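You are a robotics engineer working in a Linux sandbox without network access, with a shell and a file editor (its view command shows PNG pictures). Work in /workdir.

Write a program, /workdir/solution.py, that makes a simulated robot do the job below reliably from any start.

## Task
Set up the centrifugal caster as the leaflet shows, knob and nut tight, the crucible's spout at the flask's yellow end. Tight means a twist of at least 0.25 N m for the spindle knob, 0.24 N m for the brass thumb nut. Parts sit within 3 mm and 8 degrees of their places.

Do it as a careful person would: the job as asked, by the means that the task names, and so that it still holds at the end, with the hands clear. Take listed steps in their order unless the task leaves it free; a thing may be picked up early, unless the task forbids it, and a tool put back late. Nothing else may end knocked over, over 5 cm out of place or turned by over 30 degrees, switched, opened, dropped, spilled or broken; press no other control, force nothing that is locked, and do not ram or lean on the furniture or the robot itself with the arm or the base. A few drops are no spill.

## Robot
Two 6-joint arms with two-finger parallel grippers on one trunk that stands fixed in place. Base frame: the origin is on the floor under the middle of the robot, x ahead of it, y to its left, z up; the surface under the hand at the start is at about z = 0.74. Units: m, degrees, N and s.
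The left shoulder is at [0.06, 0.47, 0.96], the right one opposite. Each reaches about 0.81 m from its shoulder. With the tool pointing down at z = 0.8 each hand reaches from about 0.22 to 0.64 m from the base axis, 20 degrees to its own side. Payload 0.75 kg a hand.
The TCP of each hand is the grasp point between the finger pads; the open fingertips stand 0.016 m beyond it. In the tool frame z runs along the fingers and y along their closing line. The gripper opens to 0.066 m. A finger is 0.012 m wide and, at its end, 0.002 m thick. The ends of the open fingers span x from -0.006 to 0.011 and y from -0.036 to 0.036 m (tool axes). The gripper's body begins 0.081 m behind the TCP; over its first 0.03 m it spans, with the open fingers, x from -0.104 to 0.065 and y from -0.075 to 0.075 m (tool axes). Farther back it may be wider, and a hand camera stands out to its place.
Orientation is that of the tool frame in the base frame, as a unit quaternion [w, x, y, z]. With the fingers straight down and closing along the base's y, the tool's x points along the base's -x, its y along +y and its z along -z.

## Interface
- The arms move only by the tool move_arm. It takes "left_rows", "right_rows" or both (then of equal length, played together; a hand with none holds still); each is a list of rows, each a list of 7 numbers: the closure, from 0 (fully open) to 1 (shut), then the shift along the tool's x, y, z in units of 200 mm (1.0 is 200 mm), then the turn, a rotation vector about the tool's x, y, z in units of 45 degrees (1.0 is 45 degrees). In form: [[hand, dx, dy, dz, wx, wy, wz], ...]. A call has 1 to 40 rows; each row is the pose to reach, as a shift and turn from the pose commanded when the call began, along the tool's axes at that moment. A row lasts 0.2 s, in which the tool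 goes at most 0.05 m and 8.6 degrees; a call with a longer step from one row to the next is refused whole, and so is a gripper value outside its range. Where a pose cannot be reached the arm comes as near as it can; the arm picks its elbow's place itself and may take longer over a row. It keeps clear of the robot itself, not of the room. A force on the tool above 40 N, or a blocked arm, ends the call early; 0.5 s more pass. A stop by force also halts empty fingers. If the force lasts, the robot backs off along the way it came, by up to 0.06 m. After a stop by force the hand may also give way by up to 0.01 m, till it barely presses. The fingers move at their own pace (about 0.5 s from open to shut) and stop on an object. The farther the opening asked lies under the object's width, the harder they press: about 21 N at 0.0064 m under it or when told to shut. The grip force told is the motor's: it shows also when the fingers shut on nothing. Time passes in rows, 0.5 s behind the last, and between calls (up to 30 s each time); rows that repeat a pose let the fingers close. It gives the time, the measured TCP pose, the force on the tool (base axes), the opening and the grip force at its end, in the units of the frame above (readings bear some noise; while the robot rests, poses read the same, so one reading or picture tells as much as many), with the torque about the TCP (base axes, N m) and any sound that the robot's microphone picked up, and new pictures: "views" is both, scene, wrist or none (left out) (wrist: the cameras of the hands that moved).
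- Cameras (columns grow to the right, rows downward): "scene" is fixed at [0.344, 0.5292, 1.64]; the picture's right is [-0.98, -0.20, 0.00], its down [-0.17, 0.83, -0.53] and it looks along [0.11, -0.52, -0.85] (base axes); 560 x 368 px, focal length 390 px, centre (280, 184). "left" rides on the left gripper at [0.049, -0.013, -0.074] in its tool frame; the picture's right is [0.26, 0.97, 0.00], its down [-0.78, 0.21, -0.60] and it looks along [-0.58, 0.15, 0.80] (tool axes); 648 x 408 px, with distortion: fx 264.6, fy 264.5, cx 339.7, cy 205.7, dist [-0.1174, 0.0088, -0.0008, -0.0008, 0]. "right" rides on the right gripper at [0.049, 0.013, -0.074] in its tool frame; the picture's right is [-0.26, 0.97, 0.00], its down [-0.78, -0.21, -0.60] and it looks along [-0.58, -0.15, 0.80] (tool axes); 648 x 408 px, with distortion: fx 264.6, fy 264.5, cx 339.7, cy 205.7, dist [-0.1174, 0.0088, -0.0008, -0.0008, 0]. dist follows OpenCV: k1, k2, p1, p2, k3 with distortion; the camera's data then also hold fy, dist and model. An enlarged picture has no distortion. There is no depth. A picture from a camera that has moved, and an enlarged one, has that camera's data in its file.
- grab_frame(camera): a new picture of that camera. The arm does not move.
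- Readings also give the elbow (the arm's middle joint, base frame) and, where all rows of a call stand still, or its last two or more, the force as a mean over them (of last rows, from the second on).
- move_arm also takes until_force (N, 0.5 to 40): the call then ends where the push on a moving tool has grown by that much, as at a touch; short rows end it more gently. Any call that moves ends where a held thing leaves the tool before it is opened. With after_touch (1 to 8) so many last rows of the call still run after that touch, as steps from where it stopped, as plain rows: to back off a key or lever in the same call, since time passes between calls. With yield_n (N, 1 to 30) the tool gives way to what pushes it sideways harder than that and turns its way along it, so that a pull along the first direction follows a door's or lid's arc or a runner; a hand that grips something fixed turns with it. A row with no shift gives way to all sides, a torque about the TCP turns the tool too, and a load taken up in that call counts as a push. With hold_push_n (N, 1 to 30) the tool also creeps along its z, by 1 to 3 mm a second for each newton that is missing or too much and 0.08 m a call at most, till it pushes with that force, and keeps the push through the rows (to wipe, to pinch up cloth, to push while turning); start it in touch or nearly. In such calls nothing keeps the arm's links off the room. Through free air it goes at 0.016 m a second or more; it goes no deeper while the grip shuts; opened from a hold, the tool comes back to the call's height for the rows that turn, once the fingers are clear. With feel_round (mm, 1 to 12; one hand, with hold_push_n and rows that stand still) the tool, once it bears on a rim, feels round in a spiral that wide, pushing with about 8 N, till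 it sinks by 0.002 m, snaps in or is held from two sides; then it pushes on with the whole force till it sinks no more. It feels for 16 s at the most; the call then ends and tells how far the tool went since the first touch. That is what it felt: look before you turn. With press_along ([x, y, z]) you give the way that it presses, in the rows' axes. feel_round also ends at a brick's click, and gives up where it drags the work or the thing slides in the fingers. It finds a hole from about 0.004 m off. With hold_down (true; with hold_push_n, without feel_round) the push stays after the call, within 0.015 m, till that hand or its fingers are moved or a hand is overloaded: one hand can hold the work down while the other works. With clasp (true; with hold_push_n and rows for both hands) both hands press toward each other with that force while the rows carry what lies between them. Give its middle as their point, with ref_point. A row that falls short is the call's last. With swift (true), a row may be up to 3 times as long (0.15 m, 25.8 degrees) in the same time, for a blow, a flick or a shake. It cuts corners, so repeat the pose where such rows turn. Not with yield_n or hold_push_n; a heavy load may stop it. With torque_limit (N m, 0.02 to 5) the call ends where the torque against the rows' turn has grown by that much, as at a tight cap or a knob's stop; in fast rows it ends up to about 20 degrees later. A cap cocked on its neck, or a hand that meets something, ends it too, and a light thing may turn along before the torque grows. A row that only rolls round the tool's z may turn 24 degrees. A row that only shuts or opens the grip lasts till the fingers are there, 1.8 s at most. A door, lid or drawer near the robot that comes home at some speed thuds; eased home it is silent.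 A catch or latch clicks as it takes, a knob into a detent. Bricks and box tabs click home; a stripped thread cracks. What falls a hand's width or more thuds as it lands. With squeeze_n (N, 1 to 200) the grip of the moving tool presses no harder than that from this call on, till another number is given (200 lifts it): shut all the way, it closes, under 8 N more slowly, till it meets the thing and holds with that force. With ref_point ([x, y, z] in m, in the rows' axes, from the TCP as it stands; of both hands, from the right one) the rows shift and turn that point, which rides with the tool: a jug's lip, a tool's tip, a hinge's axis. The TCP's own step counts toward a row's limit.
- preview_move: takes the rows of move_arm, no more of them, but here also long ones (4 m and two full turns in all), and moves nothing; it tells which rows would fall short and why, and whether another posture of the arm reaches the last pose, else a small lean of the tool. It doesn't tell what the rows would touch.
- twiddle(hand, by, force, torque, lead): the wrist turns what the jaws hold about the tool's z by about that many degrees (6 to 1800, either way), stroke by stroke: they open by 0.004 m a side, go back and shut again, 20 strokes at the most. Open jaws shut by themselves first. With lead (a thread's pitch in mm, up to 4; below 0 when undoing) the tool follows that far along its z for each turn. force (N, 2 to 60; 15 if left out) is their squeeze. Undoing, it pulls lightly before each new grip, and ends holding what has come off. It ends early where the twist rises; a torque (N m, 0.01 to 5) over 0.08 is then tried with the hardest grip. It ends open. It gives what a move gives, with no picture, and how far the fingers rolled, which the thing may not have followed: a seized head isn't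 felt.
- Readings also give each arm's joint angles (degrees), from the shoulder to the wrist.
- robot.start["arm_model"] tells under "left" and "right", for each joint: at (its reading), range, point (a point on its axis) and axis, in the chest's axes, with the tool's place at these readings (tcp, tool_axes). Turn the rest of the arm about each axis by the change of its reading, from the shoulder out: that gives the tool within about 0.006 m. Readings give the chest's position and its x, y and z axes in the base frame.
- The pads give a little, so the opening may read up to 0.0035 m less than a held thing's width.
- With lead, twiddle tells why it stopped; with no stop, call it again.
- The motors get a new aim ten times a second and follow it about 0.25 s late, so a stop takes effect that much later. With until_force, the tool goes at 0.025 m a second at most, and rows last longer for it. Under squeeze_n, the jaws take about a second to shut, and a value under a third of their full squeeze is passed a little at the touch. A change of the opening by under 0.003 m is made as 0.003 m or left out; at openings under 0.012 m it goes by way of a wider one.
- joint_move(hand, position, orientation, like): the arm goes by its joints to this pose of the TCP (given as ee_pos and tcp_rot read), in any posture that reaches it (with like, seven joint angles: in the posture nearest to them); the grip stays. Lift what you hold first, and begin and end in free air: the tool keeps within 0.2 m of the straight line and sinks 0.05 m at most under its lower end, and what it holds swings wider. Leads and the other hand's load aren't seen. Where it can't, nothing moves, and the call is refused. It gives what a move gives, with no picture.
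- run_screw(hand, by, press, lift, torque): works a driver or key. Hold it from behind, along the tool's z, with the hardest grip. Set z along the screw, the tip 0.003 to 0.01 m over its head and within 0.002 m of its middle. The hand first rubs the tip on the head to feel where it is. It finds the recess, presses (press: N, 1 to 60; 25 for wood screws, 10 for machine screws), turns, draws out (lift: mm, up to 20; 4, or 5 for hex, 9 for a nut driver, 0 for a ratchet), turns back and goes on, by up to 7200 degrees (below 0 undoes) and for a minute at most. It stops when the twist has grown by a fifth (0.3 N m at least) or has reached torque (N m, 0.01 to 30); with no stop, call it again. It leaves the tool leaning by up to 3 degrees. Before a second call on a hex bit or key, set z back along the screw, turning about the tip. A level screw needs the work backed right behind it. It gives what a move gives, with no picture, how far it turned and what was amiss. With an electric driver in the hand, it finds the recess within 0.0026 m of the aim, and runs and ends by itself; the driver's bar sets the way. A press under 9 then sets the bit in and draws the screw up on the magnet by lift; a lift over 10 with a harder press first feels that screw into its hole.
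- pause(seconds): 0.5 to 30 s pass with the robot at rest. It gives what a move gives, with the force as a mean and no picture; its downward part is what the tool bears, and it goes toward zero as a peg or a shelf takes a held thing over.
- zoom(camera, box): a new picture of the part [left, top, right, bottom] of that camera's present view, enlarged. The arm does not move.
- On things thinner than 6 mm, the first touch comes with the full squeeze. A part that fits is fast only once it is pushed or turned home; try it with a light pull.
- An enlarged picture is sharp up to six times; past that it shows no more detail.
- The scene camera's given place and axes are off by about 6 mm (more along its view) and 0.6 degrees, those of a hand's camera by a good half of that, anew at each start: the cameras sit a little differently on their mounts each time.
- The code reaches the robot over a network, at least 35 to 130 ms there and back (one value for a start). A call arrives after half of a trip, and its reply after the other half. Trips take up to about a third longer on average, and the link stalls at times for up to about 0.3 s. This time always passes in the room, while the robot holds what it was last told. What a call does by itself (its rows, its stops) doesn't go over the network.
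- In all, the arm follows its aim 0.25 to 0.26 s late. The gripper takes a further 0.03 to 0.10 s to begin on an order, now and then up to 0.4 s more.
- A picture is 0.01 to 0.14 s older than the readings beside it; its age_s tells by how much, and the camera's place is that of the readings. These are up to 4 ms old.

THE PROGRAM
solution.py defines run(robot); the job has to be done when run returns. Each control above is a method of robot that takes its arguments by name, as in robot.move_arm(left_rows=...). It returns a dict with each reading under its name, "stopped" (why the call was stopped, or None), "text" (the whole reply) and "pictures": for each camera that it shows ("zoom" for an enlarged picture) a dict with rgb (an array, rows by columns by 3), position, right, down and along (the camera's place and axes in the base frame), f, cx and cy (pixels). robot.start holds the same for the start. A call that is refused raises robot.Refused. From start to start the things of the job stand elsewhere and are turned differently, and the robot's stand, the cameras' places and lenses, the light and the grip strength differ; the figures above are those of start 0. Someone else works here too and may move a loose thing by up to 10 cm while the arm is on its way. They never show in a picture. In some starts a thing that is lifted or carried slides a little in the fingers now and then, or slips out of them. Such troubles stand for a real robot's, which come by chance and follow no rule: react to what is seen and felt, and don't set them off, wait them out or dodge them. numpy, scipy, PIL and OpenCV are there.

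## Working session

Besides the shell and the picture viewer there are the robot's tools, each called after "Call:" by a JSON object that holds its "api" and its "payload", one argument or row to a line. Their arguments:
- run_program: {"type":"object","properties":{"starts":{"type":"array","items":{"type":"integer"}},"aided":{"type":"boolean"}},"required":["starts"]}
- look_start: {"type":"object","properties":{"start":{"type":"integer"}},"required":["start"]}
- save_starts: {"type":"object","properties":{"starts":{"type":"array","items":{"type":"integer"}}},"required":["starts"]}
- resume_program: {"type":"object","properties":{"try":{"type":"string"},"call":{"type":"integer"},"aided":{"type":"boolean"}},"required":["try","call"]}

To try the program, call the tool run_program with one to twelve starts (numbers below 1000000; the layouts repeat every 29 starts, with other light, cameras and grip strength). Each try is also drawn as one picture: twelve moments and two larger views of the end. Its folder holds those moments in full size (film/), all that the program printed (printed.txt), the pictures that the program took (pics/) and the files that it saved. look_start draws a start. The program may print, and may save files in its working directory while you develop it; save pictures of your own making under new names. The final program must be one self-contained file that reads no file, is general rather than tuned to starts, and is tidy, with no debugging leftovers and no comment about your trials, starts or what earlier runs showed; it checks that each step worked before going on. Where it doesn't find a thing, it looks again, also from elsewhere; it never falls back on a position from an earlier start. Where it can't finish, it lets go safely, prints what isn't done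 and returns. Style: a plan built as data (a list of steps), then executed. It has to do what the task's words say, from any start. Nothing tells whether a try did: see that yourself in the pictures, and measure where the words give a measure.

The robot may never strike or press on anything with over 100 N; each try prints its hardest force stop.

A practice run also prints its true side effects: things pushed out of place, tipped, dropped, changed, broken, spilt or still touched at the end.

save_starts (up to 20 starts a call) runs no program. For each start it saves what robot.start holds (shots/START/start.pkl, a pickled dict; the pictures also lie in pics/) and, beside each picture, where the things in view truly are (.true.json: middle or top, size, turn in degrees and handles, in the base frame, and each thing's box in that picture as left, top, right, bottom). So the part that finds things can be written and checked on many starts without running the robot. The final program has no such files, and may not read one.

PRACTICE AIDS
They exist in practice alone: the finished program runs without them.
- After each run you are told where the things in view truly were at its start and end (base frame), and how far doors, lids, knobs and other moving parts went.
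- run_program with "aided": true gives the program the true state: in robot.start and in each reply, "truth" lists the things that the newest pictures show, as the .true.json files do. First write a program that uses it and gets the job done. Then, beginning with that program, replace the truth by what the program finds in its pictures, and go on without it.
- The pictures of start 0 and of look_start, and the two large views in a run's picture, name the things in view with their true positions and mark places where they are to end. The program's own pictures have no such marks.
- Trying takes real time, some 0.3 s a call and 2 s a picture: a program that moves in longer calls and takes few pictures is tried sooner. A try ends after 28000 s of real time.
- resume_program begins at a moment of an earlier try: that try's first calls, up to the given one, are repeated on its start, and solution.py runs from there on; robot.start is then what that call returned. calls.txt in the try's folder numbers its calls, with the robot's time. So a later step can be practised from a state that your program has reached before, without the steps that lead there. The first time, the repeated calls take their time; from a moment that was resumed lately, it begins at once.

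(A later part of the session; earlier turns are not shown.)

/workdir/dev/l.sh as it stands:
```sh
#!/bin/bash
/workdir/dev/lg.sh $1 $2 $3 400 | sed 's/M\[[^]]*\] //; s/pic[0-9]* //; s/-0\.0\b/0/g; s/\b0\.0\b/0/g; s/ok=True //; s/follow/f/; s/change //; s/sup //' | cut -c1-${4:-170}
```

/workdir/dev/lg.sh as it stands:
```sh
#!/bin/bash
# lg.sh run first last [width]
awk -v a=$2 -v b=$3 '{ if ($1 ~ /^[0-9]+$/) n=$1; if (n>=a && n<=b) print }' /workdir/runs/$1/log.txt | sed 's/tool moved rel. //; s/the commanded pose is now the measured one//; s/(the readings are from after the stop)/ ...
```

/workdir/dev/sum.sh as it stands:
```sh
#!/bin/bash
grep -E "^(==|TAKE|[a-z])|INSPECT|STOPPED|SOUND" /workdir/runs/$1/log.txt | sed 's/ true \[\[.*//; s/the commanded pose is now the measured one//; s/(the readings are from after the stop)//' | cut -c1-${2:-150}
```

```bash
cd /workdir && cat src/h_grasp.py src/c_parts.py; ls runs | tail -14
```

```text
# ------------------------------------------------------------------ choosing grasps

# Where the fingers take a part, in its own frame (mm, degrees): the place of the pads, the headings that
# they may lean toward, the part's width there, the least height of a fingertip, the opening to come with,
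# the cants to choose from, and a cost.
Pinch = namedtuple("Pinch", "at headings width tip opening cants cost")
LEVEL, CANTED = (0,), (0, -7, 7)
PINCHES = {
    "arm": [Pinch((24, 0, 0), (0, 180), 40, 1, 54, (0, -4, 4, -8, 8), 0)],
    "collar": [Pinch((0, 0, 0), (0,), 32, 1.5, 52, LEVEL, 0)],
    "knob": [Pinch((0, 0, 0), (22.5,), 41, 5, 58, LEVEL, 0)],
    "large weight": [Pinch((0, 0, 0), (0,), 52, 1.5, 66, LEVEL, 0)],
    "small weight": [Pinch((0, 0, 0), (0,), 40, 1.5, 58, LEVEL, 0)],
    "nut": [Pinch((0, 0, 0), (15,), 30.5, 3, 48, LEVEL, 0)],
    "carriage": [Pinch((0, 0, 0), (0,), 49.6, 2, 66, CANTED, 0), Pinch((29.6, 0, 0), (90, -90), 4.3, 10, 15, LEVEL, 1.5)],
    "cradle": [Pinch((0, 0, 0), (0,), 56, 5, 66, CANTED, 0), Pinch((0, 14, 0), (90, -90), 40, 2, 50, LEVEL, 0.5)],
    "crucible": [Pinch((2, 0, 20), (0, 180), 38, 12, 56, CANTED, 0)]
    + [Pinch((0.6, 14.5 * side, 17), (-90 * side,), 52.6, 11, 66, LEVEL, 2) for side in (-1, 1)],
    "flask": [Pinch((0, 0, 22), (0, 180), 50, 8, 66, (0, -8, 8, -16, 16, -22, 22), 0)],
}
# For sliding alone: the arm by its end plate or its rod, a disc with the shut fingertips in its hole.
DRAGS = {name: [Pinch((0.8, 0, 0), (0,), 0, KINDS[name].shape.corners[:, 2].max() / MM - 3.5, 0, CANTED, 2)]
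         for name in ("collar", "knob", "large weight", "small weight", "nut")}
DRAGS["arm"] = [Pinch((179.5, 0, 0), (90, -90), 5, 22, 24, LEVEL, 2),
                Pinch((-120, 0, 0), (0, 90, 180, -90), 8, 20, 26, LEVEL, 2)]
PAD = np.array([3.5, 0, 10]) * MM
TO_EDGE = 0.275  # from the caster's spindle to the front of the bench that it is bolted to
LEANS = np.arange(-24, 49, 4) * DEG
Grasp = namedtuple("Grasp", "G width opening cost slant")
Move = namedtuple("Move", "cost hand grasp goal")
NO_MOVE = Move(np.inf, None, None, None)


def grasp_for(pinch, heading, lean, cant=0.0):
    """G is the tool's pose in the part's frame."""
    R = tool_turn(heading, lean, cant)
    tips = oblong(-1.3, 8.7, -pinch.opening / 2, pinch.opening / 2, 15) @ R.T
    at = np.maximum(pinch.at - R @ PAD / MM, (-np.inf, -np.inf, pinch.tip - tips[:, 2].min()))
    cost = pinch.cost + ((lean / DEG - 10) / 30) ** 2 + 1.5 * (cant / DEG / max(*pinch.cants, 1)) ** 2
    return Grasp(pose(at * MM, R), pinch.width * MM, pinch.opening * MM, cost, 0.0)


@lru_cache(None)
def grasps(name, sliding):
    def clear(grasp):
        skin, jaws = apply(inv(grasp.G), shape.skin), jaws_shape(round(release_opening(grasp) / MM))
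        return min(GRIPPER.distance(skin), shape.distance(apply(grasp.G, GRIPPER.skin))) > 4 * MM \
            and (jaws.distance(skin) > MM or not grasp.width)

    shape, pinches = KINDS[name].shape, PINCHES[name] + DRAGS.get(name, []) * sliding
    return list(filter(clear, (grasp_for(pinch, heading * DEG, lean, cant * DEG) for pinch in pinches
                               for heading, lean, cant in product(pinch.headings, LEANS, pinch.cants)
                               if pinch.width or lean > 22 * DEG)))


def release_opening(grasp):
    return min(grasp.opening, grasp.width + 0.01)


def backed(T, grasp, height):
    """The tool's pose at this height on its way to a part at T: straight down, or slanting under the arm."""
    tool = T @ grasp.G
    return pose(height * UP + min(height, 0.06) * grasp.slant * unit(tool[:3, 0] * (1, 1, 0))) @ tool


def strain_at(hand, grasp, T, lift=0.04, load=0.0, taking=False):
    """The strain with a part at T and above it. The heavy arm may be tipped a little on its way onto the spindle."""
    on_bench = T[2, 3] < BENCH + 0.03
    for angle in np.arange(0, -13, -2.5) if load > HEAVY and not (taking or on_bench) else (0,):
        tool = hand.tipped(T @ grasp.G, T[:3, 3], angle * DEG) if angle else T @ grasp.G
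        strain = hand.strain(tool, load, taking and on_bench)
        if strain < np.inf:
            strain = max(strain, hand.strain(raised(tool, lift), load))
        if strain < np.inf:
            break
    return strain - angle


def stances(hand, part, grasp, T, taking, lift=0.04, below=np.inf):
    """The poses like T in which the hand reaches the part with this grasp, by their cost."""
    count = min(part.kind.symmetry, 24)
    alike = [T @ pose(R=rz(2 * np.pi * k / count)) for k in range(count)]
    costs = [(strain_at(hand, grasp, A, lift, part.load, taking), A) for A in alike]
    return sorted((stance for stance in costs if stance[0] < below), key=itemgetter(0))


def crowding(place, hand, part, grasp, T, taking):
    """The cost of tight room and a blocked view on the way to a part at T; infinite where there is no way."""
    fingers, body, lifting = 1.0, 1.0, taking and T[2, 3] < BENCH + 0.03
    overlap = max(0, -place.gap_around(T, part.shape, part)) if lifting else 0
    for height in (0.001 if taking else 0.004, *np.arange(0.02, max(0.07, BENCH + 0.13 - T[2, 3]), 0.02)):
        tool = backed(T, grasp, height)
        fingers, body = np.minimum((fingers, body), place.clearance(
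            hand, tool, grasp.opening if taking else release_opening(grasp), part))
        if lifting and height > 0.01:
            fingers = min(fingers, place.gap_around(tool @ inv(grasp.G), part.shape, part) + overlap + 2 * MM)
        if fingers < 0.5 * MM or body < 3 * MM:
            return np.inf
    hidden = 0.0
    if place.rotor:
        on_arm, (x, y, z) = inv(place.rotor.T) @ T, 0.7 * part.shape.corners.max(0)
        eye = (on_arm @ grasp.G @ hand.mount)[:3, 3]
        hidden = place.rotor.shape.hides(eye, apply(on_arm, oblong(-x, x, -y, y, z)), 0).mean()
    return max(0, 2 - body / 0.008) ** 2 + max(0, 1.25 - fingers / 0.004) ** 2 + 6 * hidden ** 2


def roomiest(place, hand, part, grasp, options, taking):
    """Of these stances the cheapest: its cost, the part's pose and the grasp, made slanting or narrow if need be."""
    best = np.inf, None, grasp
    slants = (0, 0.6, 1.4) if taking and place.rotor else (0,)
    openings = [grasp.opening] + [release_opening(grasp)] * (taking and release_opening(grasp) < grasp.opening)
    for (cost, T), slant, (narrow, opening) in product(options, slants, enumerate(openings)):
        if cost + slant + narrow < best[0]:
            varied = grasp._replace(slant=slant, opening=opening)
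            cost += slant + narrow + crowding(place, hand, part, varied, T, taking)
            best = min(best, (cost, T, varied), key=itemgetter(0))
    return best


def moves(place, part, start, goal, lift=0.04):
    """The ways to take a part from `start` to `goal` in one grasp, cheapest first. Either may be None."""
    def estimates(hand, grasp):
        """Ever closer lower bounds of the cost, and with the last one the move."""
        cost = grasp.cost + place.misgrasps[part.name, hand, grasp.width]
        yield cost, None
        ends = [(0, None)] if goal is None else stances(hand, part, grasp, goal, False, lift)
        begins = ends and ([(0, None)] if start is None else stances(hand, part, grasp, start, True))
        yield cost + (0.5 * begins[0][0] + ends[0][0] if begins else np.inf), None
        putting, end, _ = (0, None, None) if goal is None else roomiest(place, hand, part, grasp, ends, False)
        yield cost + putting + 0.5 * begins[0][0], None
        taking, begin, grasp = (0, None, grasp) if start is None else roomiest(place, hand, part, grasp, begins, True)
        alike = np.eye(4) if begin is None else inv(start) @ begin
        cost += putting + 0.5 * taking
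        yield cost, Move(cost, hand, grasp._replace(G=alike @ grasp.G), None if goal is None else end @ inv(alike))

    queue = [(0, number, None, estimates(*choice))
             for number, choice in enumerate(product(place.hands, grasps(part.name, part.sliding)))]
    while queue and queue[0][0] < np.inf:
        _, number, move, further = heappop(queue)
        if move:
            yield move
        else:
            cost, move = next(further)
            heappush(queue, (cost, number, move, further))


def free_poses(place, part):
    """Poses on the open bench, clear of the things, the arm's place and the bench's edge, each with a cost."""
    taken = np.ones(GRID.shape[:2], np.uint8)
    for thing in [thing for thing in place.things() if thing is not part] + [Body("arm", place.base.T)]:
        cells = (apply(thing.T, thing.shape.corners)[:, 1::-1] - GRID[0, 0, ::-1]) / CELL
        cv2.fillConvexPoly(taken, cv2.convexHull(cells.astype(np.int32)), 0)
    room = cv2.distanceTransform(taken, cv2.DIST_L2, 5) * CELL
    x, y = place.base.T[:2, 3]
    room[(GRID[..., 0] < max(0.2, x - TO_EDGE + 0.01)) | (GRID[..., 0] > x + 0.07) | (abs(GRID[..., 1] - y) > 0.36)] = 0
    yaws = np.arange(0, 2 * np.pi / part.kind.symmetry - 0.01, np.pi / (12 if part.name == "arm" else 6))
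    poses = []
    for spot, yaw in product(GRID[::8, ::10][room[::8, ::10] > 0.03], yaws):
        T = pose((*spot, BENCH), rz(yaw))
        cells = ((apply(T, part.shape.skin)[:, :2] - GRID[0, 0]) / CELL).astype(int)
        least = room[tuple(np.clip(cells, 0, np.array(room.shape) - 1).T)].min()
        brink = max(0, x - TO_EDGE + 0.11 - spot[0])
        if least > 8 * MM and brink < 0.06:
            poses.append(((max(0, 0.04 - least) / 0.02) ** 2 + (brink / 0.03) ** 2 + 2 * norm(spot - part.T[:2, 3]), T))
    return poses


def best_move(place, part, start, goal, lift=0.04):
    return next(moves(place, part, start, goal, lift), NO_MOVE)


def pickups(place, part, most=24):
    return list(islice(moves(place, part, part.T, None), most))


def stopover(place, part, firsts, then=NO_MOVE, toward=None):
    """The best move, with one of the `firsts` grasps, to a free place: one where the move `then` can begin,
    or one that is nearer to the hand `toward`."""
    options = free_poses(place, part) if firsts else []
    if toward:
        options = [(cost + 20 * abs(norm(T[:2, 3] - toward.shoulder[:2]) - 0.45), T) for cost, T in options
                   if norm((T - part.T)[:3, 3]) > 0.04]
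    elif part.name == "flask" and place.rest:
        options = [(cost + 2, T) for cost, T in options]
        options += [(0, raised(place.rest.T @ pose(R=rz(a)), FLASK_ON_REST)) for a in (0, np.pi)]
    best = NO_MOVE
    for cost, T in sorted(options, key=itemgetter(0)):
        if then.hand and cost < best.cost:
            stands = stances(then.hand, part, then.grasp, T, True, below=best.cost - cost)
            cost += roomiest(place, then.hand, part, then.grasp, stands, True)[0]
        for taking, hand, grasp, _ in firsts:
            extra = cost + taking - firsts[0].cost
            if extra < best.cost:
                stands = [(strain, A) for strain, A in stances(hand, part, grasp, T, False, below=best.cost - extra)
                          if hand.gets_to(A @ grasp.G)]
                putting, end, _ = roomiest(place, hand, part, grasp, stands, False)
                best = min(best, Move(extra + putting - 0.3, hand, grasp, end), key=itemgetter(0))
    return best


def slide_for(place, part):
    """The move that slides a part over the bench toward the shoulder, away from the trunk and from other things."""
    def awkward(T):
        at = apply(T, middle)
        reach = norm(at[:2] - hand.shoulder[:2])
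        return max(reach, 0.5) + 2 * max(0, 0.29 - at[0]) - place.gap_around(T, part.shape, part)

    def clear(T):
        x, y, _ = T[:3, 3] - place.base.T[:3, 3]
        return (x > 0.06 - TO_EDGE or T[0, 3] > part.T[0, 3]) and (abs(y) < 0.3 or y * (T - part.T)[1, 3] < 0) \
            and place.gap_around(T, part.shape, part) > least \
            and strain_at(hand, grasp, T) + crowding(place, hand, part, grasp, T, False) < np.inf

    part.sliding, middle = True, np.array(PINCHES[part.name][0].at) * MM
    firsts, best = pickups(place, part), NO_MOVE
    part.sliding, least = False, min(8 * MM, place.gap_around(part.T, part.shape, part) - MM)
    for (cost, hand, grasp, _), way, spin in product(firsts[::6], np.arange(16) * np.pi / 8, (0, -2, 2, -4, 4)):
        pivot, last = (part.T @ grasp.G)[:3, 3], awkward(part.T)
        arm = (pivot - apply(part.T, middle)) * (1, 1, 0)
        trail = np.cross(arm, rz(way)[:, 0])[2] / (arm @ arm + 0.008) + spin * (norm(arm) < 0.05)
        for distance in np.arange(1, 10) * 0.012:
            T = pose(pivot + rz(way)[:, 0] * distance, rz(trail * distance)) @ pose(-pivot) @ part.T
            if awkward(T) > last - 2 * MM or not clear(T):
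                break
            last = awkward(T)
            best = min(best, Move(0.2 * cost + 0.1 * abs(spin) + 100 * last, hand, grasp, T), key=itemgetter(0))
    return best


# ------------------------------------------------------------------ the caster's parts and the gripper

def add_pin(shape, x, y, r, z0, z1):
    return shape.lathe([(r, z0), (r, z1 - 1.3), (r - 1, z1)], x, y, 16)


def base_shape():
    s = Shape(3)
    s.loft([oblong(e - 79.7, 79.7 - e, e - 69.7, 69.7 - e, z, 3 - 0.9 * e) for e, z in
            ((2.5, 0), (0.75, 0.75), (0, 2.5), (0, 7.5), (0.75, 9.25), (2.5, 10))], soft=range(6))
    s.lathe([(61.8, 10), (60.5, 42.2), (59.7, 44.8), (48, 49.7)], soft=(1, 2, 3))
    s.spacing = 1.5
    s.lathe([(35.8, 49.7), (35.8, 61.7)], sides=32, soft=(0,))
    s.spacing = 1
    s.lathe([(5.5, 62), (5.5, 69), (5, 70.5)], sides=16, soft=(1, 2))
    for x, y, z in oblong(-67.2, 67.2, -57.3, 57.3, 11):
        s.mark(circle(3.8, z, x, y, 16))
    return add_pin(add_pin(s, 0, 0, 4.7, 69, 100), 24, 0, 3, 62, 71)


def arm_shape():
    s = Shape(3).box(-150, 182, -20, 20, 0, 12).box(177, 182, -20, 20, 12, 66)
    s.spacing = 1
    s.mark(circle(6.2, 12)).mark(circle(3.5, 12, 24, 0, 24))
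    for x, y in ((52, 0), (84, 0), (142, 11), (142, -11)):
        add_pin(s, x, y, 3, 12, 19)
    return add_pin(s, -120, 0, 4, 12, 64.5)


def disc_shape(r, top, hole, sides=48, boss=0):
    s = Shape().lathe([(r, boss), (r, top)], sides=sides).mark(circle(hole, top))
    return s.lathe([(r / 2, 0), (r / 2, boss)], drawn=False) if boss else s


def carriage_shape():
    s = Shape().box(-31.8, 31.8, -24.8, 24.8, 0.3, 15.8)
    s.solids = []
    s.box(-31.8, 31.8, -24.8, 24.8, 0, 8, drawn=False)
    for a in (-1, 1):
        s.box(*sorted((a * 27.5, a * 31.8)), -24.8, 24.8, 0, 15.8, drawn=False)
        s.box(-31.8, 31.8, *sorted((a * 20.5, a * 24.8)), 0, 15.8, drawn=False)
        s.mark(circle(3.6, 8.2, a * 16, 0, 20))
    return s.mark(oblong(-27.5, 27.5, -20.5, 20.5, 15.8)).mark(oblong(-27.2, 27.2, -20.2, 20.2, 8.2))


def cradle_shape():
    s = Shape().box(-20, 20, -9.6, 9.6, 0, 8, drawn=False)
    for a in (-1, 1):
        s.loft([[(x, a * y, z) for y, z in ((9.6, 0), (28, 0), (28, 24.3), (26, 24.3), (9.6, 8))]
                for x in (-20, 20)], crease=20)
        s.mark(circle(3.8, 8, 0, a * 11, 20))
        s.line((a * 20, -9.6, 8), (a * 20, 9.6, 8), UP, (a, 0, 0))
        s.line((a * 20, -9.6, 0), (a * 20, 9.6, 0), -UP, (a, 0, 0))
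    seam = np.isclose(abs(s.edges[:, 1]), 9.6 * MM) & (s.edges[:, 2] < 7.99 * MM)
    s.edges = s.edges[~seam]
    return s


def crucible_shape():
    s = Shape().loft([oblong(e - 25.7, 26.9 - e, e - 19.2, 19.2 - e, z, 11.2 - e / 2) for e, z in
                      ((2.2, 1), (0, 5), (0, 34), (1.8, 36))], soft=range(4))
    s.mark(oblong(-20.3, 21.5, -13.1, 13.1, 36.1, 6)).mark(circle(3.6, 41, 0, 26.1, 16)[:, [2, 0, 1]], (1, 0, 0))
    return s.loft([circle(r, x, 0, 26.1, 24)[:, [2, 0, 1]] for r, x in ((8.1, 26), (8.1, 39), (6, 41))], soft=range(3))


def flask_shape():
    def ring(r, x):
        return circle(r, x, 0, 25, 48)[:, [2, 0, 1]]

    s = Shape().loft([ring(25, -29.8), ring(25, 29.8)])
    for x in (-27.7, -20.5):
        for a, b in zip(ring(25.1, x), np.roll(ring(25.1, x), -1, 0)):
            outward = unit((a + b) / 2 - (x, 0, 25))
            s.line(a, b, outward, outward)
    return s.mark(ring(23.5, -29.8), (-1, 0, 0)).mark(ring(23.5, 29.8), (1, 0, 0))


@lru_cache(None)
def jaws_shape(gap):
    s = Shape()
    for a in (-1, 1):
        def at(x, y, z):
            return x, a * (gap / 2 + y), z

        s.loft([[at(x0, y0, z), at(x1, y0, z), at(x1, y1, z), at(x0, y1, z)] for x0, x1, y0, y1, z in
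                ((-1.3, 8.7, 0, 1.4, 14.9), (-19, 17.9, 4.9, 23.7, -34))])
        for x in (-9.1, 8.4):
            s.line(at(2, 1.75, -2.4), at(x, 4.9, -34), (0, -a, 0), (0, -a, 0))
        s.loft([[at(x0, 5, z), at(x1, 5, z), at(x2, 10, z), at(x2, y, z), at(x0, y, z)] for x0, x1, x2, y, z in
                ((-19, 18, 19, 24, -34), (-22, 22, 28, 40, -46), (-26, 25, 33, 40, -66))], drawn=False)
    return s


def gripper_shape():
    s = Shape(10).box(-28, 28, -75, 75, -111, -68).box(-30, 30, -30, 30, -200, -111)
    return s.box(-120, -28, -25, 25, -135, -78).box(28, 65, -27, 27, -100, -72)


# tint: log brightness, red over green and green over blue, against the bench.
# patch: middle, length and width of what has that tint, in mm. symmetry: like positions in a turn.
Kind = namedtuple("Kind", "shape tint patch symmetry mass")
GREEN, RED, YELLOW, BLUE = (-0.3, -0.21, 0.1), (-0.45, 0.7, 0.04), (0.0, 0.2, 0.85), (-0.55, -0.32, -0.35)
BLACK, GREY, WHITE = (-0.75, 0.0, -0.03), (-0.15, 0.0, -0.02), (0.4, 0.04, 0.05)
ROUND = 48
KINDS = {
    "base": Kind(base_shape(), GREEN, (0, 0, 20, 160, 140), 1, 0.0),
    "arm": Kind(arm_shape(), GREEN, (16, 0, 10, 332, 42), 1, 0.55),
    "collar": Kind(disc_shape(16, 10, 5.5), GREY, (0, 0, 8, 30, 30), ROUND, 0.05),
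    "knob": Kind(disc_shape(21, 20, 5.3, 8, 6), BLACK, (0, 0, 16, 38, 38), 8, 0.03),
    "large weight": Kind(disc_shape(26, 12, 4.6), RED, (0, 0, 10, 46, 46), ROUND, 0.2),
    "small weight": Kind(disc_shape(20, 12, 4.6), RED, (0, 0, 10, 36, 36), ROUND, 0.12),
    "nut": Kind(disc_shape(15.5, 14, 4.3, 12, 4), YELLOW, (0, 0, 12, 28, 28), 12, 0.05),
    "carriage": Kind(carriage_shape(), BLACK, (0, 0, 10, 64, 50), 2, 0.05),
    "cradle": Kind(cradle_shape(), BLUE, (0, 0, 14, 40, 56), 2, 0.05),
    "crucible": Kind(crucible_shape(), WHITE, (2, 0, 32, 54, 38), 1, 0.05),
    "flask": Kind(flask_shape(), YELLOW, (-24, 0, 45, 9, 44), 1, 0.2),
}
GRIPPER, FOREARM_SHAPE = gripper_shape(), Shape(20).box(-250, 25, -30, 30, -28, 28)
FLASK_REST = Shape(8).box(-35, 35, -36, 36, 0, 12)
LEAFLET = Shape(15).loft([[(-4, y, 0), (195, y, 0), (165, y, 275), (134, y, 275)] for y in (-222, 222)])


034_start80
034_start81
035_start77
035_start82
035_start83
035_start84
035_start85
035_start86
035_start87
035_start88
035_start89
035_start90
035_start91
035_start97
```

```bash
cd /workdir && cat src/e_hand.py
```

```text
# ------------------------------------------------------------------ the robot's arms

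UPPER_ARM, FOREARM, HAND, KINK = 0.3059, 0.3, 0.1997, 11.31 * DEG
JOINT_RANGE = np.array([[-170, -100, 28.5, -150, 10, -173], [170, 69.5, 170, 150, 124, 173]]) * DEG
FLANGE = np.array([[0, 0, 1.0], [0, 1, 0], [-1, 0, 0]])
DOWN = np.diag([-1.0, 1, -1])
WIDEST = 0.066
TRUNK_FRONT, TRUNK_TOP = 0.178, 0.847
SHOULDER_TORQUE, HEAVY = 12.0, 0.5
OUTERMOST = np.vstack([oblong(-15, 15, -75, 75, -81), oblong(0, 59, -25, 25, -80), oblong(-24, 24, -56, 56, -45),
                       oblong(-104, 30, -25, 25, -105), oblong(-30, 30, -25, 25, -150)]) * MM


class Trouble(Exception):
    """Something did not go as planned."""


def chain(shoulder, q):
    """The tool's pose at these joint angles, and a point on each joint's axis with that axis."""
    R0 = rz(q[0])
    elbow = shoulder + R0 @ ry(q[1] + KINK) @ UP * UPPER_ARM
    R2 = R0 @ ry(q[1] + q[2] - np.pi / 2)
    wrist = elbow + R2[:, 0] * FOREARM
    R4 = R2 @ rx(q[3]) @ ry(q[4])
    T = pose(wrist + R4[:, 0] * HAND, R4 @ rx(q[5]) @ FLANGE)
    return T, [shoulder, shoulder, elbow, wrist, wrist, wrist], [UP, R0[:, 1], R0[:, 1], R2[:, 0], R4[:, 1], R4[:, 0]]


def jacobian(shoulder, q):
    """How the tool shifts and turns, in its own axes, with each joint."""
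    T, points, axes = chain(shoulder, q)
    return np.c_[np.cross(axes, T[:3, 3] - points) @ T[:3, :3], axes @ T[:3, :3]].T


def wrist_of(T):
    return T[:3, 3] - HAND * T[:3, 2]


def joints_for(shoulder, T):
    w = wrist_of(T) - shoulder
    d = np.clip(norm(w), 0.05, UPPER_ARM + FOREARM - 1e-4)
    waist = np.arctan2(w[1], w[0])
    lift = np.arctan2(norm(w[:2]), w[2]) - np.arccos((UPPER_ARM ** 2 + d * d - FOREARM ** 2) / (2 * UPPER_ARM * d))
    bend = np.pi - np.arccos((UPPER_ARM ** 2 + FOREARM ** 2 - d * d) / (2 * UPPER_ARM * FOREARM))
    M = (rz(waist) @ ry(lift + bend - np.pi / 2)).T @ T[:3, :3] @ FLANGE.T
    return np.array([waist, lift - KINK, bend + KINK, np.arctan2(M[1, 0], -M[2, 0]),
                     np.arccos(np.clip(M[0, 0], -1, 1)), np.arctan2(M[0, 1], M[0, 2])])


def tool_turn(heading=0.0, lean=0.0, cant=0.0):
    """Fingers down, then leaned so that they point toward a heading, and canted to one side."""
    return rz(heading) @ rx(cant) @ ry(-lean) @ DOWN


class Errors:
    """What the pictures have told about the readings: offsets of the six joints and a shift in the
    room, as a Gaussian process over the posture, the load and the time."""

    def __init__(self):
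        self.states, self.slopes, self.values, self.noises = np.zeros((0, 8)), [], [], []
        self.weights = np.zeros((0, 9))
        self.count = 0

    @staticmethod
    def kernel(a, b):
        apart = a[:, None] - b
        near = np.exp(-0.5 * (norm(apart[..., :6])[..., None] / (20 * DEG)) ** 2)
        lately = 0.6 ** abs(apart[..., 7:])
        load = (a[:, None, 6:7] * b[:, 6:7]) * np.array([0, 1, 1, 0.5, 0.5, 0])
        joints = 3 ** 2 + 1.2 ** 2 * np.exp(-0.5 * (apart[..., :6] / (35 * DEG)) ** 2) + 0.2 ** 2 * near + 4 * load
        shift = np.array([15, 15, 3]) ** 2 + 0.7 ** 2 * near + 0.5 ** 2 * lately
        return np.concatenate([(joints + 0.1 ** 2 * lately) * DEG ** 2, shift * MM ** 2], -1)

    def at(self, q, load):
        return (self.kernel(np.r_[q, load, self.count][None], self.states)[0] * self.weights).sum(0)

    def learn(self, q, load, slope, value, noise):
        self.count += 1
        self.states = np.vstack([self.states, np.r_[q, load, self.count]])[-60:]
        self.slopes, self.values, self.noises = (
            (old + [new])[-60:] for old, new in ((self.slopes, slope), (self.values, value), (self.noises, noise)))
        J, n = np.array(self.slopes), len(self.states)
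        K = np.einsum("aik,abk,bjk->aibj", J, self.kernel(self.states, self.states), J, optimize=True)
        K[np.arange(n), :, np.arange(n)] += self.noises
        solved = np.linalg.solve(K.reshape(6 * n, 6 * n), np.ravel(self.values))
        self.weights = np.einsum("aik,ai->ak", J, solved.reshape(n, 6))


class Hand:
    """An arm with its gripper and camera. Poses given to it and taken from it are true ones."""

    def __init__(self, robot, side):
        self.robot, self.side = robot, side
        self.sign = 1 if side == "left" else -1
        self.shoulder = np.array([0.06, 0.47 * self.sign, 0.96])
        self.flip = np.array([-self.sign, 1, 1, -self.sign, 1, -self.sign])
        self.errors, self.held, self.grasp, self.load, self.opening = Errors(), None, None, 0.0, WIDEST
        self.extra_sag, self.extra_rub, self.strength = np.zeros(6), np.zeros(6), SHOULDER_TORQUE
        self.read(robot.start)
        self.aim, self.aim_known = self.q, False
        self.lens = robot.start["pictures"][side]
        self.told_mount = self.mount = inv(self.read_pose(self.q)) @ camera_pose(self.lens)
        self.view, self.offset_sums = Picture(self.lens, self.mount), 0.1 * np.eye(6, 7)
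        self.home = pose((0.28, 0.42 * self.sign, 1.06), DOWN)

    def read_pose(self, q):
        return chain(self.shoulder, q)[0]

    def true_pose(self, q):
        error = self.errors.at(q, self.load)
        return pose(error[6:]) @ self.read_pose(q + error[:6])

    def readings_for(self, T):
        q = joints_for(self.shoulder, T)
        for _ in range(3):
            error = self.errors.at(q, self.load)
            q = joints_for(self.shoulder, pose(-error[6:]) @ T) - error[:6]
        return q

    @property
    def T(self):
        return self.true_pose(self.q)

    def read(self, reply):
        self.reply = reply
        self.gap = reply[self.side + "_finger_gap"]
        self.q = np.delete(reply[self.side + "_joint angles"], 2) * DEG * self.flip
        turned = Rotation.from_quat(np.roll(reply[self.side + "_tcp_rot"], -1)).as_matrix()
        self.sharpen(pose(reply[self.side + "_ee_pos"], turned), 0.04 * DEG)

    def read_camera(self, camera):
        """Take in the camera's given place, less its steady offsets from the tool's readings."""
        read, seen = self.read_pose(self.q), camera @ inv(self.told_mount)
        slope = np.c_[read[:3, :3], np.eye(3)]
        self.offset_sums += slope.T @ np.c_[slope, (seen - read)[:3, 3]]
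        offsets = np.linalg.solve(self.offset_sums[:, :6], self.offset_sums[:, 6])
        self.sharpen(pose(-slope @ offsets) @ seen, 0.1 * DEG)

    def sharpen(self, T, doubt):
        """Bring the joint readings into line with a reading of the tool's pose."""
        weights = 1 / slack(0.12, 0.12, 0.06, 0.06)
        J = jacobian(self.shoulder, self.q) * weights[:, None]
        miss = between(self.read_pose(self.q), T) * weights
        self.q = self.q + np.linalg.solve(J.T @ J + np.eye(6) / doubt ** 2, J.T @ miss)

    def learn(self, T, covariance):
        """Take in that a picture shows the tool at T."""
        error = self.errors.at(self.q, self.load)
        for _ in range(2):
            guess = pose(error[6:]) @ self.read_pose(self.q + error[:6])
            slope = np.c_[jacobian(self.shoulder, self.q + error[:6]), np.r_[guess[:3, :3].T, np.zeros((3, 3))]]
            miss = between(guess, T)
            value = miss + slope @ error
            spread = np.r_[[(2 * DEG) ** 2] * 6, [(5 * MM) ** 2] * 3][:, None] * slope.T
            error = error + spread @ np.linalg.solve(slope @ spread + covariance, miss)
        self.errors.learn(self.q, self.load, slope, value, covariance)

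    def lag(self, q, way):
        """How far the soft joints stay from their aim when they come from below (1) or above (-1)."""
        T, points, axes = chain(self.shoulder, q)
        sinks = -np.cross(axes, T[:3, 3] - points)[:, 2]
        out = norm((points[3] - self.shoulder)[:2])
        sag = sinks * (np.array([0, 0, 0.8, 2.2, 2.0, 0]) + self.load * np.array([0, 2.1, 3.5, 9, 9, 0]))
        sag[1] += 3.1 * out
        rub = np.array([0.14, 0.55 + 0.47 * sag[1], 0.45, 0.15, 0.2, 0.2])
        return (sag - way * rub) * DEG + self.extra_sag - way * self.extra_rub

    def send(self, aims, openings=None, **options):
        """Play these joint aims, one a row."""
        rows, last = [], self.aim
        for aim, opening in zip(aims, openings or [self.opening] * len(aims)):
            x = between(self.read_pose(last), self.read_pose(aim))
            count = int(max(norm(x[:3]) / 0.047, norm(x[3:]) / (8.2 * DEG))) + 1
            rows += [(last + (aim - last) * k / count, opening) for k in range(1, count + 1)]
            last = aim
        for first in range(0, len(rows), 40):
            part, origin = rows[first:first + 40], self.read_pose(self.aim)
            options[self.side + "_rows"] = [
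                np.r_[1 - opening / WIDEST, between(origin, self.read_pose(aim)) / slack(200, 200, 45, 45)].tolist()
                for aim, opening in part]
            self.read(self.robot.move_arm(**options))
            self.aim, self.opening = part[-1]
            if self.reply["stopped"] or "out of reach" in self.reply["text"]:
                self.aim, self.aim_known = self.q, False
            if self.reply["stopped"]:
                raise Trouble(f"the {self.side} arm stopped: {self.reply['stopped']}")

    def jump(self, q):
        """Go by the joints, after which the motors' aim is known exactly."""
        T = self.read_pose(q)
        self.read(self.robot.joint_move(
            hand=self.side, position=T[:3, 3].tolist(), like=np.insert(q * self.flip / DEG, 2, 0).tolist(),
            orientation=np.roll(Rotation.from_matrix(T[:3, :3]).as_quat(), 1).tolist()))
        self.aim, self.aim_known = q, True

    def renew_aim(self):
        if not self.aim_known:
            self.jump(np.clip(self.q - self.lag(self.q, 0), *JOINT_RANGE))

    def leads(self, path):
        """The aims that lead the joints through these readings, and the way that each goes last."""
        way, aims = np.zeros(6), []
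        for last, q in zip([self.q] + path, path):
            way = np.clip(way + (q - last) / (0.08 * DEG), -1, 1)
            aims.append(np.clip(q - self.lag(q, way), *JOINT_RANGE))
        return aims, way

    def follow(self, poses, free=True):
        """Go through these poses, one a row, and ease off so that the joints stay where they are.
        In free air a share of the miss is allowed for from then on."""
        poses = [T if self.reaches(T) else self.eased(T) for T in poses]
        path = [self.readings_for(T) for T in poses]
        aims, way = self.leads(path)
        self.send(aims + [aims[-1], np.clip(path[-1] - self.lag(path[-1], 0), *JOINT_RANGE)])
        if free:
            self.aim_known &= abs(self.q - path[-1])[[0, 3, 4, 5]].max() < 1.6 * DEG
            if norm(self.T[:3, 3] - poses[-1][:3, 3]) > 0.015:
                self.aim_known, self.extra_sag, self.extra_rub = False, np.zeros(6), np.zeros(6)
                raise Trouble(f"the {self.side} hand was held up")
            miss = 0.25 * np.clip(self.q - path[-1], -0.6 * DEG, 0.6 * DEG) * self.aim_known
            miss[1] *= way[1] > 0 or self.lifts(self.q, self.load)
            self.extra_sag += miss
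            self.extra_rub[1] -= miss[1] * way[1]
            self.renew_aim()

    def line(self, T, pace=0.02):
        """Poses from here to T, with the wrist on a straight line."""
        start = self.T
        x = between(start, T)
        count = int(max(norm(x[:3]) / pace, norm(x[3:]) / (6 * DEG))) + 1
        return [pose(wrist_of(start) * (1 - t) + wrist_of(T) * t, start[:3, :3] @ turn(x[3:] * t)) @ pose(UP * HAND)
                for t in np.arange(1, count + 1) / count]

    def go(self, T, across=5 * MM, height=6 * MM, pace=0.02, tries=5):
        """Go straight to T and correct till the tool is within these distances of it, aiming beyond it where
        friction keeps the tool too high or too low."""
        beyond = 0.0
        for attempt in range(tries):
            goal = self.eased(T)
            miss = self.T[:3, 3] - goal[:3, 3]
            if norm(miss[:2]) < across and abs(miss[2]) < height and norm(between(self.T, goal)[3:]) < 1.2 * DEG:
                break
            beyond -= 0.5 * np.clip(miss[2], -3 * MM, 3 * MM) * (attempt > 1)
            self.follow(self.line(raised(goal, beyond), pace))

    def rub(self, T, point, radius, press):
        """Go to T and aim `press` lower, sweeping a point of the tool to and fro in one direction after another.
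        The shoulder presses; under a heavy load, which would take it too far, the elbow does."""
        heavy = self.load > HEAVY
        q = self.readings_for(raised(self.eased(raised(T, -press), heavy), 0 if heavy else press))
        true, points, axes = chain(self.shoulder, q + self.errors.at(q, self.load)[:6])
        lever = np.cross(axes, apply(true, point) - points).T
        t = np.arange(1, 39)[:, None]
        sweeps = radius * np.sin(t * np.pi / 4) * np.c_[np.cos(t * np.pi / 38), np.sin(t * np.pi / 38), 0 * t]
        rolls = radius / 0.17 * np.sin(t * np.pi / 2.6)
        wiggle = np.c_[0 * t, 0 * t, np.linalg.solve(lever[:, 2:5], (sweeps - rolls * lever[:, 5]).T).T, rolls]
        aim = q - self.lag(q, np.eye(6)[2 if heavy else 1])
        aim[1] -= 0 if heavy else press / lever[2, 1]
        self.send(list(np.clip(self.aim + np.minimum(t / 6, 1) * (aim + wiggle - self.aim), *JOINT_RANGE)) + [aim])

    def effort(self, q, load):
        """The share of its strength that the shoulder needs to lift the arm with a load."""
        T, points, _ = chain(self.shoulder, q)
        out = ([points[2], points[3], T[:3, 3]] - self.shoulder) @ rz(q[0])[:, 0]
        return out @ (9.5, 8.0, 3.5 + 9.81 * load) / self.strength

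    def lifts(self, q, load):
        return self.effort(q, load) < 0.96

    def reaches(self, T):
        _, lift, bend, *_ = self.readings_for(T)
        return lift < JOINT_RANGE[1, 1] and bend > JOINT_RANGE[0, 2] + 1.5 * DEG

    def gets_to(self, T):
        """Whether the way to T spares the shoulder a lift that is beyond it with what it holds now."""
        return self.lifts(self.q, self.load) or not self.held or \
            self.readings_for(raised(T, self.T[2, 3] - T[2, 3] - 0.03))[1] > self.q[1]

    def tipped(self, T, pivot, angle):
        """T, tipped about a point away from the shoulder."""
        return pose(pivot, turn(unit(np.cross(UP, wrist_of(T) - self.shoulder)) * angle)) @ pose(-pivot) @ T

    def eased(self, T, shoulder_rests=False):
        """T, tipped about the held part or the fingertips as far as it takes to reach it and to spare the
        shoulder a lift that is beyond it."""
        pivot, angles = (T @ self.held.T if self.held else T)[:3, 3], np.arange(-15, 5) * DEG
        _, lift, bend, *_ = np.transpose([self.readings_for(self.tipped(T, pivot, angle)) for angle in angles])
        resting, farthest = np.interp([self.q[1], JOINT_RANGE[1, 1] - DEG], np.maximum.accumulate(lift), angles)
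        straightest = np.interp(-JOINT_RANGE[0, 2] - 2.5 * DEG, -bend, angles)
        wanted = resting if shoulder_rests or resting > 0 and not self.lifts(self.q, self.load) else 0.0
        return self.tipped(T, pivot, min(wanted, farthest, straightest))

    def rise(self, height, pace=0.02):
        self.follow(self.line(self.eased(raised(self.T, height)), pace), free=False)

    def grip(self, opening):
        if opening != self.opening:
            self.send([self.aim], [opening])

    def holds(self):
        return self.gap > max(self.grasp.width - 6 * MM, 0.5 * MM)

    def empty(self):
        self.held.T, self.held.held = self.T @ self.held.T, False
        self.held, self.load = None, 0.0

    def strain(self, T, load=0.0, lifting=False):
        """How awkward a pose is; infinite where it is out of reach or the load cannot be lifted from it."""
        if norm(wrist_of(T) - self.shoulder) > 0.63:
            return np.inf
        q = self.readings_for(T)
        if (q < JOINT_RANGE[0] + 3 * DEG).any() or (q > JOINT_RANGE[1] - np.array([3, 1, 3, 3, 3, 3]) * DEG).any():
            return np.inf
        room, effort = self.trunk_room(q), self.effort(q, load)
        if room < 4 * MM or lifting and effort > 0.965:
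            return np.inf
        q = q / DEG
        nearness = np.maximum(0, [q[1] - 66.5, (60 - q[2]) / 18, abs(q[3]) / 70, (40 - q[4]) / 20, abs(q[5]) / 130,
                                  2 - room / 0.008])
        return nearness @ nearness + (25 if lifting else 8) * max(0, effort - 0.88)

    def trunk_room(self, q):
        x, _, z = apply(self.read_pose(q), OUTERMOST).T
        return np.maximum(x - TRUNK_FRONT, z - TRUNK_TOP).min()

    def calibrate(self):
        """Find where the camera sits from where it shows the open fingers."""
        self.grip(WIDEST)
        jaws, here = self.jaws(), np.eye(4)
        picture = self.picture(oblong(0, 0, -0.036, 0.036, 0.01), 0.012)
        snap(picture, here, jaws, [pose(self.mount[:3, 2] * d * MM) for d in range(-15, 16, 3)], (), 0.012)
        for reach in (25, 10):
            fit([picture], here, slack(), {jaws: slack(5, 5, 0.07, 0.07)}, reach=reach)
        if jaws.support > 0.65:
            self.view.mount = self.mount = inv(jaws.T) @ self.mount
        return jaws.support > 0.65

    def jaws(self):
        return Body("jaws", np.eye(4), True, jaws_shape(round(self.gap / MM, 1)))

    def picture(self, points=None, margin=0.0):
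        """A picture of the whole view, or enlarged so that it holds these points of the tool frame."""
        if points is None:
            data = self.robot.grab_frame(camera=self.side)["pictures"][self.side]
        else:
            X = apply(inv(self.mount), points)
            X = np.concatenate([X + (a, b, 0) for a in (-margin, margin) for b in (-margin, margin)])
            flat = np.clip(X[:, :2] / np.maximum(X[:, 2:], 0.01), (-1.5, -1), (1.5, 1))
            r2, (k1, k2) = (flat ** 2).sum(1, keepdims=True), self.lens["dist"][:2]
            uv = flat * (1 + k1 * r2 + k2 * r2 ** 2) * self.lens["f"] + (self.lens["cx"], self.lens["cy"])
            whole = np.array(self.lens["rgb"].shape[1::-1])
            size = whole * np.clip((np.ptp(uv, axis=0) / whole).max(), 1 / 6, 0.9)
            corner = np.clip((uv.min(0) + uv.max(0) - size) / 2, 0, whole - size)
            box = np.r_[corner, corner + size].astype(int).tolist()
            data = self.robot.zoom(camera=self.side, box=box)["pictures"]["zoom"]
        self.read_camera(camera_pose(data))
        return Picture(data, self.mount)
```

```bash
cd /workdir && dev/sum.sh 035_start97 | head -40; dev/l.sh 035_start97 95 160 200
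```

```text
== DONE locate base: call 15 t=23.0
== DONE find parts: call 56 t=89.7
TAKE small weight l cost 0.4 w40 lean 20 cant 0 slant 0 at (637.9 202.3 740.0) to (620.0 250.0 740.0)
== DONE make room for arm: call 75 t=122.4
TAKE arm r cost 48.0 w40 lean 16 cant 0 slant 0 at (515.4 -74.3 740.0) to (426.7 -111.1 740.0)
TAKE arm r cost 7.6 w40 lean 20 cant 0 slant 0 at (428.8 -109.0 740.0) to (440.0 50.0 740.0)
TAKE arm l cost 12.4 w40 lean 47 cant 8 slant 0 at (441.5 52.9 740.0) to (597.2 46.2 802.0)
   STOPPED move_arm stopped in row 33 (left hand): the held thing left the tool; 
fit the arm: the left arm stopped: stopped in row 33 (left hand): the held thing left the tool; 
== RECOVER: call 132 t=241.1
fit the arm: the arm does not show on its seat
== RECOVER: call 156 t=263.3
fit the arm: no arm is to be seen
== RECOVER: call 245 t=467.5
fit the arm: no arm is to be seen
== RECOVER: call 332 t=673.8
fit the arm: no arm is to be seen
== RECOVER: call 419 t=878.6
fit the arm: no arm is to be seen
== RECOVER: call 506 t=1081.5
fit the arm: no arm is to be seen
== RECOVER: call 593 t=1281.0
fit the arm: no arm is to be seen
== RECOVER: call 680 t=1485.5
fit the arm: no arm is to be seen
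== RECOVER: call 767 t=1692.8
  95 r f 2 to (405.4 -104.5 762.1) miss (0 0.7 0.6)(0.1 -0.2 0.1) F(-1.4 -1.7 -0.3) gap 54.0/0.1
  96 r arm 0.94/411 (-0.1 -0.1 -0.4)(0 0 0)
  97 r f 2 to (405.5 -104.4 758.1) miss (-0.4 0.6 0)(0.2 0.2 0.1) F(-1.2 -2.6 -0.7) gap 54.0/0.1
  98 r grip 0 F(-1.8 -2.0 0.5) gap 39.8/24.7
  99 r f 3 to (405.1 -103.8 780.3) miss (0.3 1.3 -1.0)(0.2 0 0.4) F(-0.3 -0.8 -6.2) gap 39.8/24.8
  100 r held arm 0.89/434 (-0.1 0 0)(-0.3 -0.2 0) at (429.7 -106.1 761.1) tilt 0.4 true [[0.425, -0.099, 0.794] y173.0 t0 z[0.761, 0.828]]
  101 r f 5 to (405.3 -102.4 878.2) miss (0.8 1.7 0.2)(0.2 0 0.2) F(-0.9 -2.6 -5.9) gap 39.8/25.5
  102 r f 24 to (433.6 26.2 778.2) miss (1.4 -0.4 -0.5)(0.1 -0.3 0) F(-2.7 -3.8 -5.4) gap 39.8/25.0
  103 r held arm 0.88/436 (0.1 -0.1 0)(0.4 0 -0.2) at (441.7 49.6 759.6) tilt 0.7 true [[0.443, 0.04, 0.792] y-103.0 t0 z[0.758, 0.825]]
  104 r f 6 to (433.6 26.3 756.2) miss (2.2 3.1 3.2)(0.7 -0.6 0.1) F(8.1 10.7 -1.7) gap 39.8/24.2
  105 r grip 50 F(1.9 2.9 -2.9) gap 49.8/0
  106 r f 4 to (436.7 28.6 789.3) miss (-0.2 0 -2.6)(0 0.1 -0.1) F(6.6 7.9 -0.6) gap 49.8/0.1
  107 r arm 0.89/351 (1.2 -0.8 -0.8)(-0.2 0.1 -0.5)
TAKE arm l cost 12.4 w40 lean 47 cant 8 slant 0 at (441.5 52.9 740.0) to (597.2 46.2 802.0)
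  108 l grip 54 F(-0.9 -0.5 -1.3) gap 54.0/0.1
  109 r f 21 to (280.0 -420.0 1060.0) miss (-2.4 -0.8 0.7)(0 -0.4 0.1) F(-2.7 -0.8 -3.3) gap 49.8/0
  110 l f 31 to (435.3 34.9 821.1) miss (-0.6 -0.8 0.6)(0 0 0.1) F(0.3 0.3 -1.2) gap 54.0/0
  111 l arm 0.69/437 (-0.7 -8.6 1.5)(0.8 -0.1 -0.5)
  112 l f 4 to (436.8 45.1 785.0) miss (-2.0 -0.5 0.5)(0.2 0.2 -0.3) F(-4.3 3.0 0.4) gap 54.0/0.1
  113 l arm 0.97/458 (1.4 4.7 -1.0)(-0.9 0.4 0.2)
  114 l f 3 to (434.4 38.7 765.0) miss (0.6 -0.7 -0.2)(-0.1 0.1 0) F(5.2 -3.0 -2.0) gap 54.0/0
  115 l arm 0.97/457 (0.2 0 0.1)(-0.1 0 0)
  116 l f 2 to (434.1 38.6 761.0) miss (0 0 -0.4)(0 0.2 0.2) F(-2.5 1.6 1.3) gap 53.6/0.1
  117 l grip 0 F(1.8 -0.4 0.5) gap 40.6/24.7
  118 l f 3 to (434.0 38.6 782.7) miss (-0.2 -0.4 -1.9)(-0.1 0.2 -0.1) F(-1.0 -0.7 -6.2) gap 40.2/25.2
  119 l held arm 0.91/447 (0.6 0.8 0.8)(-2.1 0 1.9) at (440.7 55.8 759.6) tilt 2.8 true [[0.443, 0.043, 0.792] y-103.0 t3 z[0.758, 0.827]]
  120 l f 1 to (433.9 38.2 801.3) miss (0.8 -0.6 -2.2)(0.1 0.1 -0.1) F(-2.7 0.9 -5.8) gap 40.2/24.5
  121 l f 11 to (542.0 68.2 891.8) miss (1.8 -0.9 2.1)(-0.2 -0.4 0.1) F(-0.8 -0.1 -5.3) gap 40.2/25.2
  122 l held arm 0.91/447 (0 0 0)(0 0 0) at (537.9 84.8 872.1) tilt 0.5 true [[0.551, 0.076, 0.905] y-66.0 t0 z[0.87, 0.939]]
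  122 l base ok=False 0.00/0 (0 0 0)(0 0 0)
  123 l f 6 to (579.8 43.7 878.8) miss (1.8 0 0.8)(0 -0.4 0.3) F(4.6 -2.0 -5.1) gap 40.2/25.1
  124 l held arm 0.89/448 (0 0 0)(0 0 0) at (575.8 61.4 857.9) tilt 0.4 true [[0.59, 0.054, 0.891] y-66.0 t0 z[0.857, 0.925]]
  124 l base ok=False 0.97/29 (0 0 0)(0 0 0)
  125 l f 8 to (603.3 28.5 868.8) miss (1.1 -0.4 0.2)(0 -0.3 0.2) F(-0.7 0.5 -6.4) gap 40.2/25.0
  126 l held arm 0.92/448 (-0.1 0 0.1)(0 0 0) at (598.6 45.5 847.3) tilt 0.3 true [[0.613, 0.039, 0.881] y-66.0 t0 z[0.847, 0.915]]
  126 l base ok=False 0.92/13 (0 0 0)(0 0 0)
  127 l rub 3.5 (1.4 -0.7 6.8)->(3.0 0.4 -4.2) tilt 2.5 F(6.9 -3.4 -4.5) gap 39.8/25.3
  128 l held arm 0.91/428 (-1.3 0.2 -2.2)(-2.5 7.4 2.1) at (599.6 47.0 838.6) tilt 7.1 true [[0.614, 0.036, 0.871] y-64.0 t7 z[0.822, 0.92]]
  128 l base ok=False 0.00/0 (0 0 0)(0 0 0)
  129 l f 4 to (603.7 30.4 867.5) miss (1.1 -0.3 2.8)(-0.3 -0.2 0) F(-1.4 0.5 -5.2) gap 39.8/25.3
  130 l held arm 0.91/427 (0.1 0 -0.3)(0.2 0.1 -0.1) at (598.2 45.9 848.6) tilt 1.1 true [[0.614, 0.038, 0.883] y-66.0 t1 z[0.848, 0.917]]
  130 l base ok=False 0.00/0 (0 0 0)(0 0 0)
   STOPPED move_arm stopped in row 33 (left hand): the held thing left the tool; 
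fit the arm: the left arm stopped: stopped in row 33 (left hand): the held thing left the tool; 
  132 l grip 50 F(3.0 -1.1 -0.2) gap 49.6/0
== RECOVER: call 132 t=241.1
  133 l grip 62 F(2.2 -1.2 -0.5) gap 61.6/0
  134 l f 7 to (601.2 29.5 918.3) miss (0.4 -0.5 15.3)(-1.1 -1.1 0.1) F(-0.3 -0.2 -2.0) gap 61.6/0
  135 JUMP
  136 r grip 62 F(-1.1 2.1 0.1) gap 62.0/0
  137 l f 5 to (600.5 28.7 958.5) miss (-0.6 0.4 -1.8)(0 0.2 0) F(-1.6 0.3 -1.4) gap 61.6/0.1
  138 l base ok=False 0.00/0 (0 0 0)(0 0 0)
  139 l arm ok=False 0.39/323 (0 0 0)(0 0 0)
  140 l arm ok=False 0.43/344 (0 0 0)(0 0 0)
  141 l f 5 to (599.9 29.0 981.8) miss (-1.1 0.7 -2.3)(0.1 0.3 -0.1) F(-1.3 0.4 -1.4) gap 61.6/0
  142 l base ok=False 0.00/0 (0 0 0)(0 0 0)
  143 l arm ok=False 0.36/256 (0 0 0)(0 0 0)
  144 l arm ok=False 0.43/69 (0 0 0)(0 0 0)
  145 l f 5 to (598.9 29.5 1004.3) miss (-1.6 0.1 -1.0)(0 0.2 -0.3) F(-3.5 0.8 -1.2) gap 61.6/0
  146 l base ok=False 0.00/0 (0 0 0)(0 0 0)
  147 l arm ok=False 0.37/182 (0 0 0)(0 0 0)
  149 l f 5 to (597.4 29.7 1028.2) miss (-1.6 0.3 0.1)(0 0.1 -0.2) F(-4.2 2.7 -2.2) gap 61.6/0.1
  150 l base ok=False 0.00/0 (0 0 0)(0 0 0)
  151 l arm ok=False 0.37/92 (0 0 0)(0 0 0)
  152 l arm ok=False 0.47/168 (0 0 0)(0 0 0)
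  153 l f 5 to (595.9 30.3 1053.3) miss (-1.5 -0.1 -0.9)(0 0.3 -0.2) F(1.6 -0.4 -0.8) gap 61.6/0
  154 l base ok=False 0.00/0 (0 0 0)(0 0 0)
  155 l arm ok=False 0.45/55 (0 0 0)(0 0 0)
  156 l arm ok=False 0.50/12 (0 0 0)(0 0 0)
fit the arm: the arm does not show on its seat
== RECOVER: call 156 t=263.3
  157 l grip 66 F(-2.0 0.9 -1.9) gap 65.6/0
  158 r grip 66 F(-0.5 -0.3 -2.1) gap 66.0/0.1
  159 l f 26 to (470.0 150.0 1020.0) miss (-2.2 0.3 1.4)(0 0.3 -0.3) F(6.7 -5.6 4.1) gap 65.6/0
```

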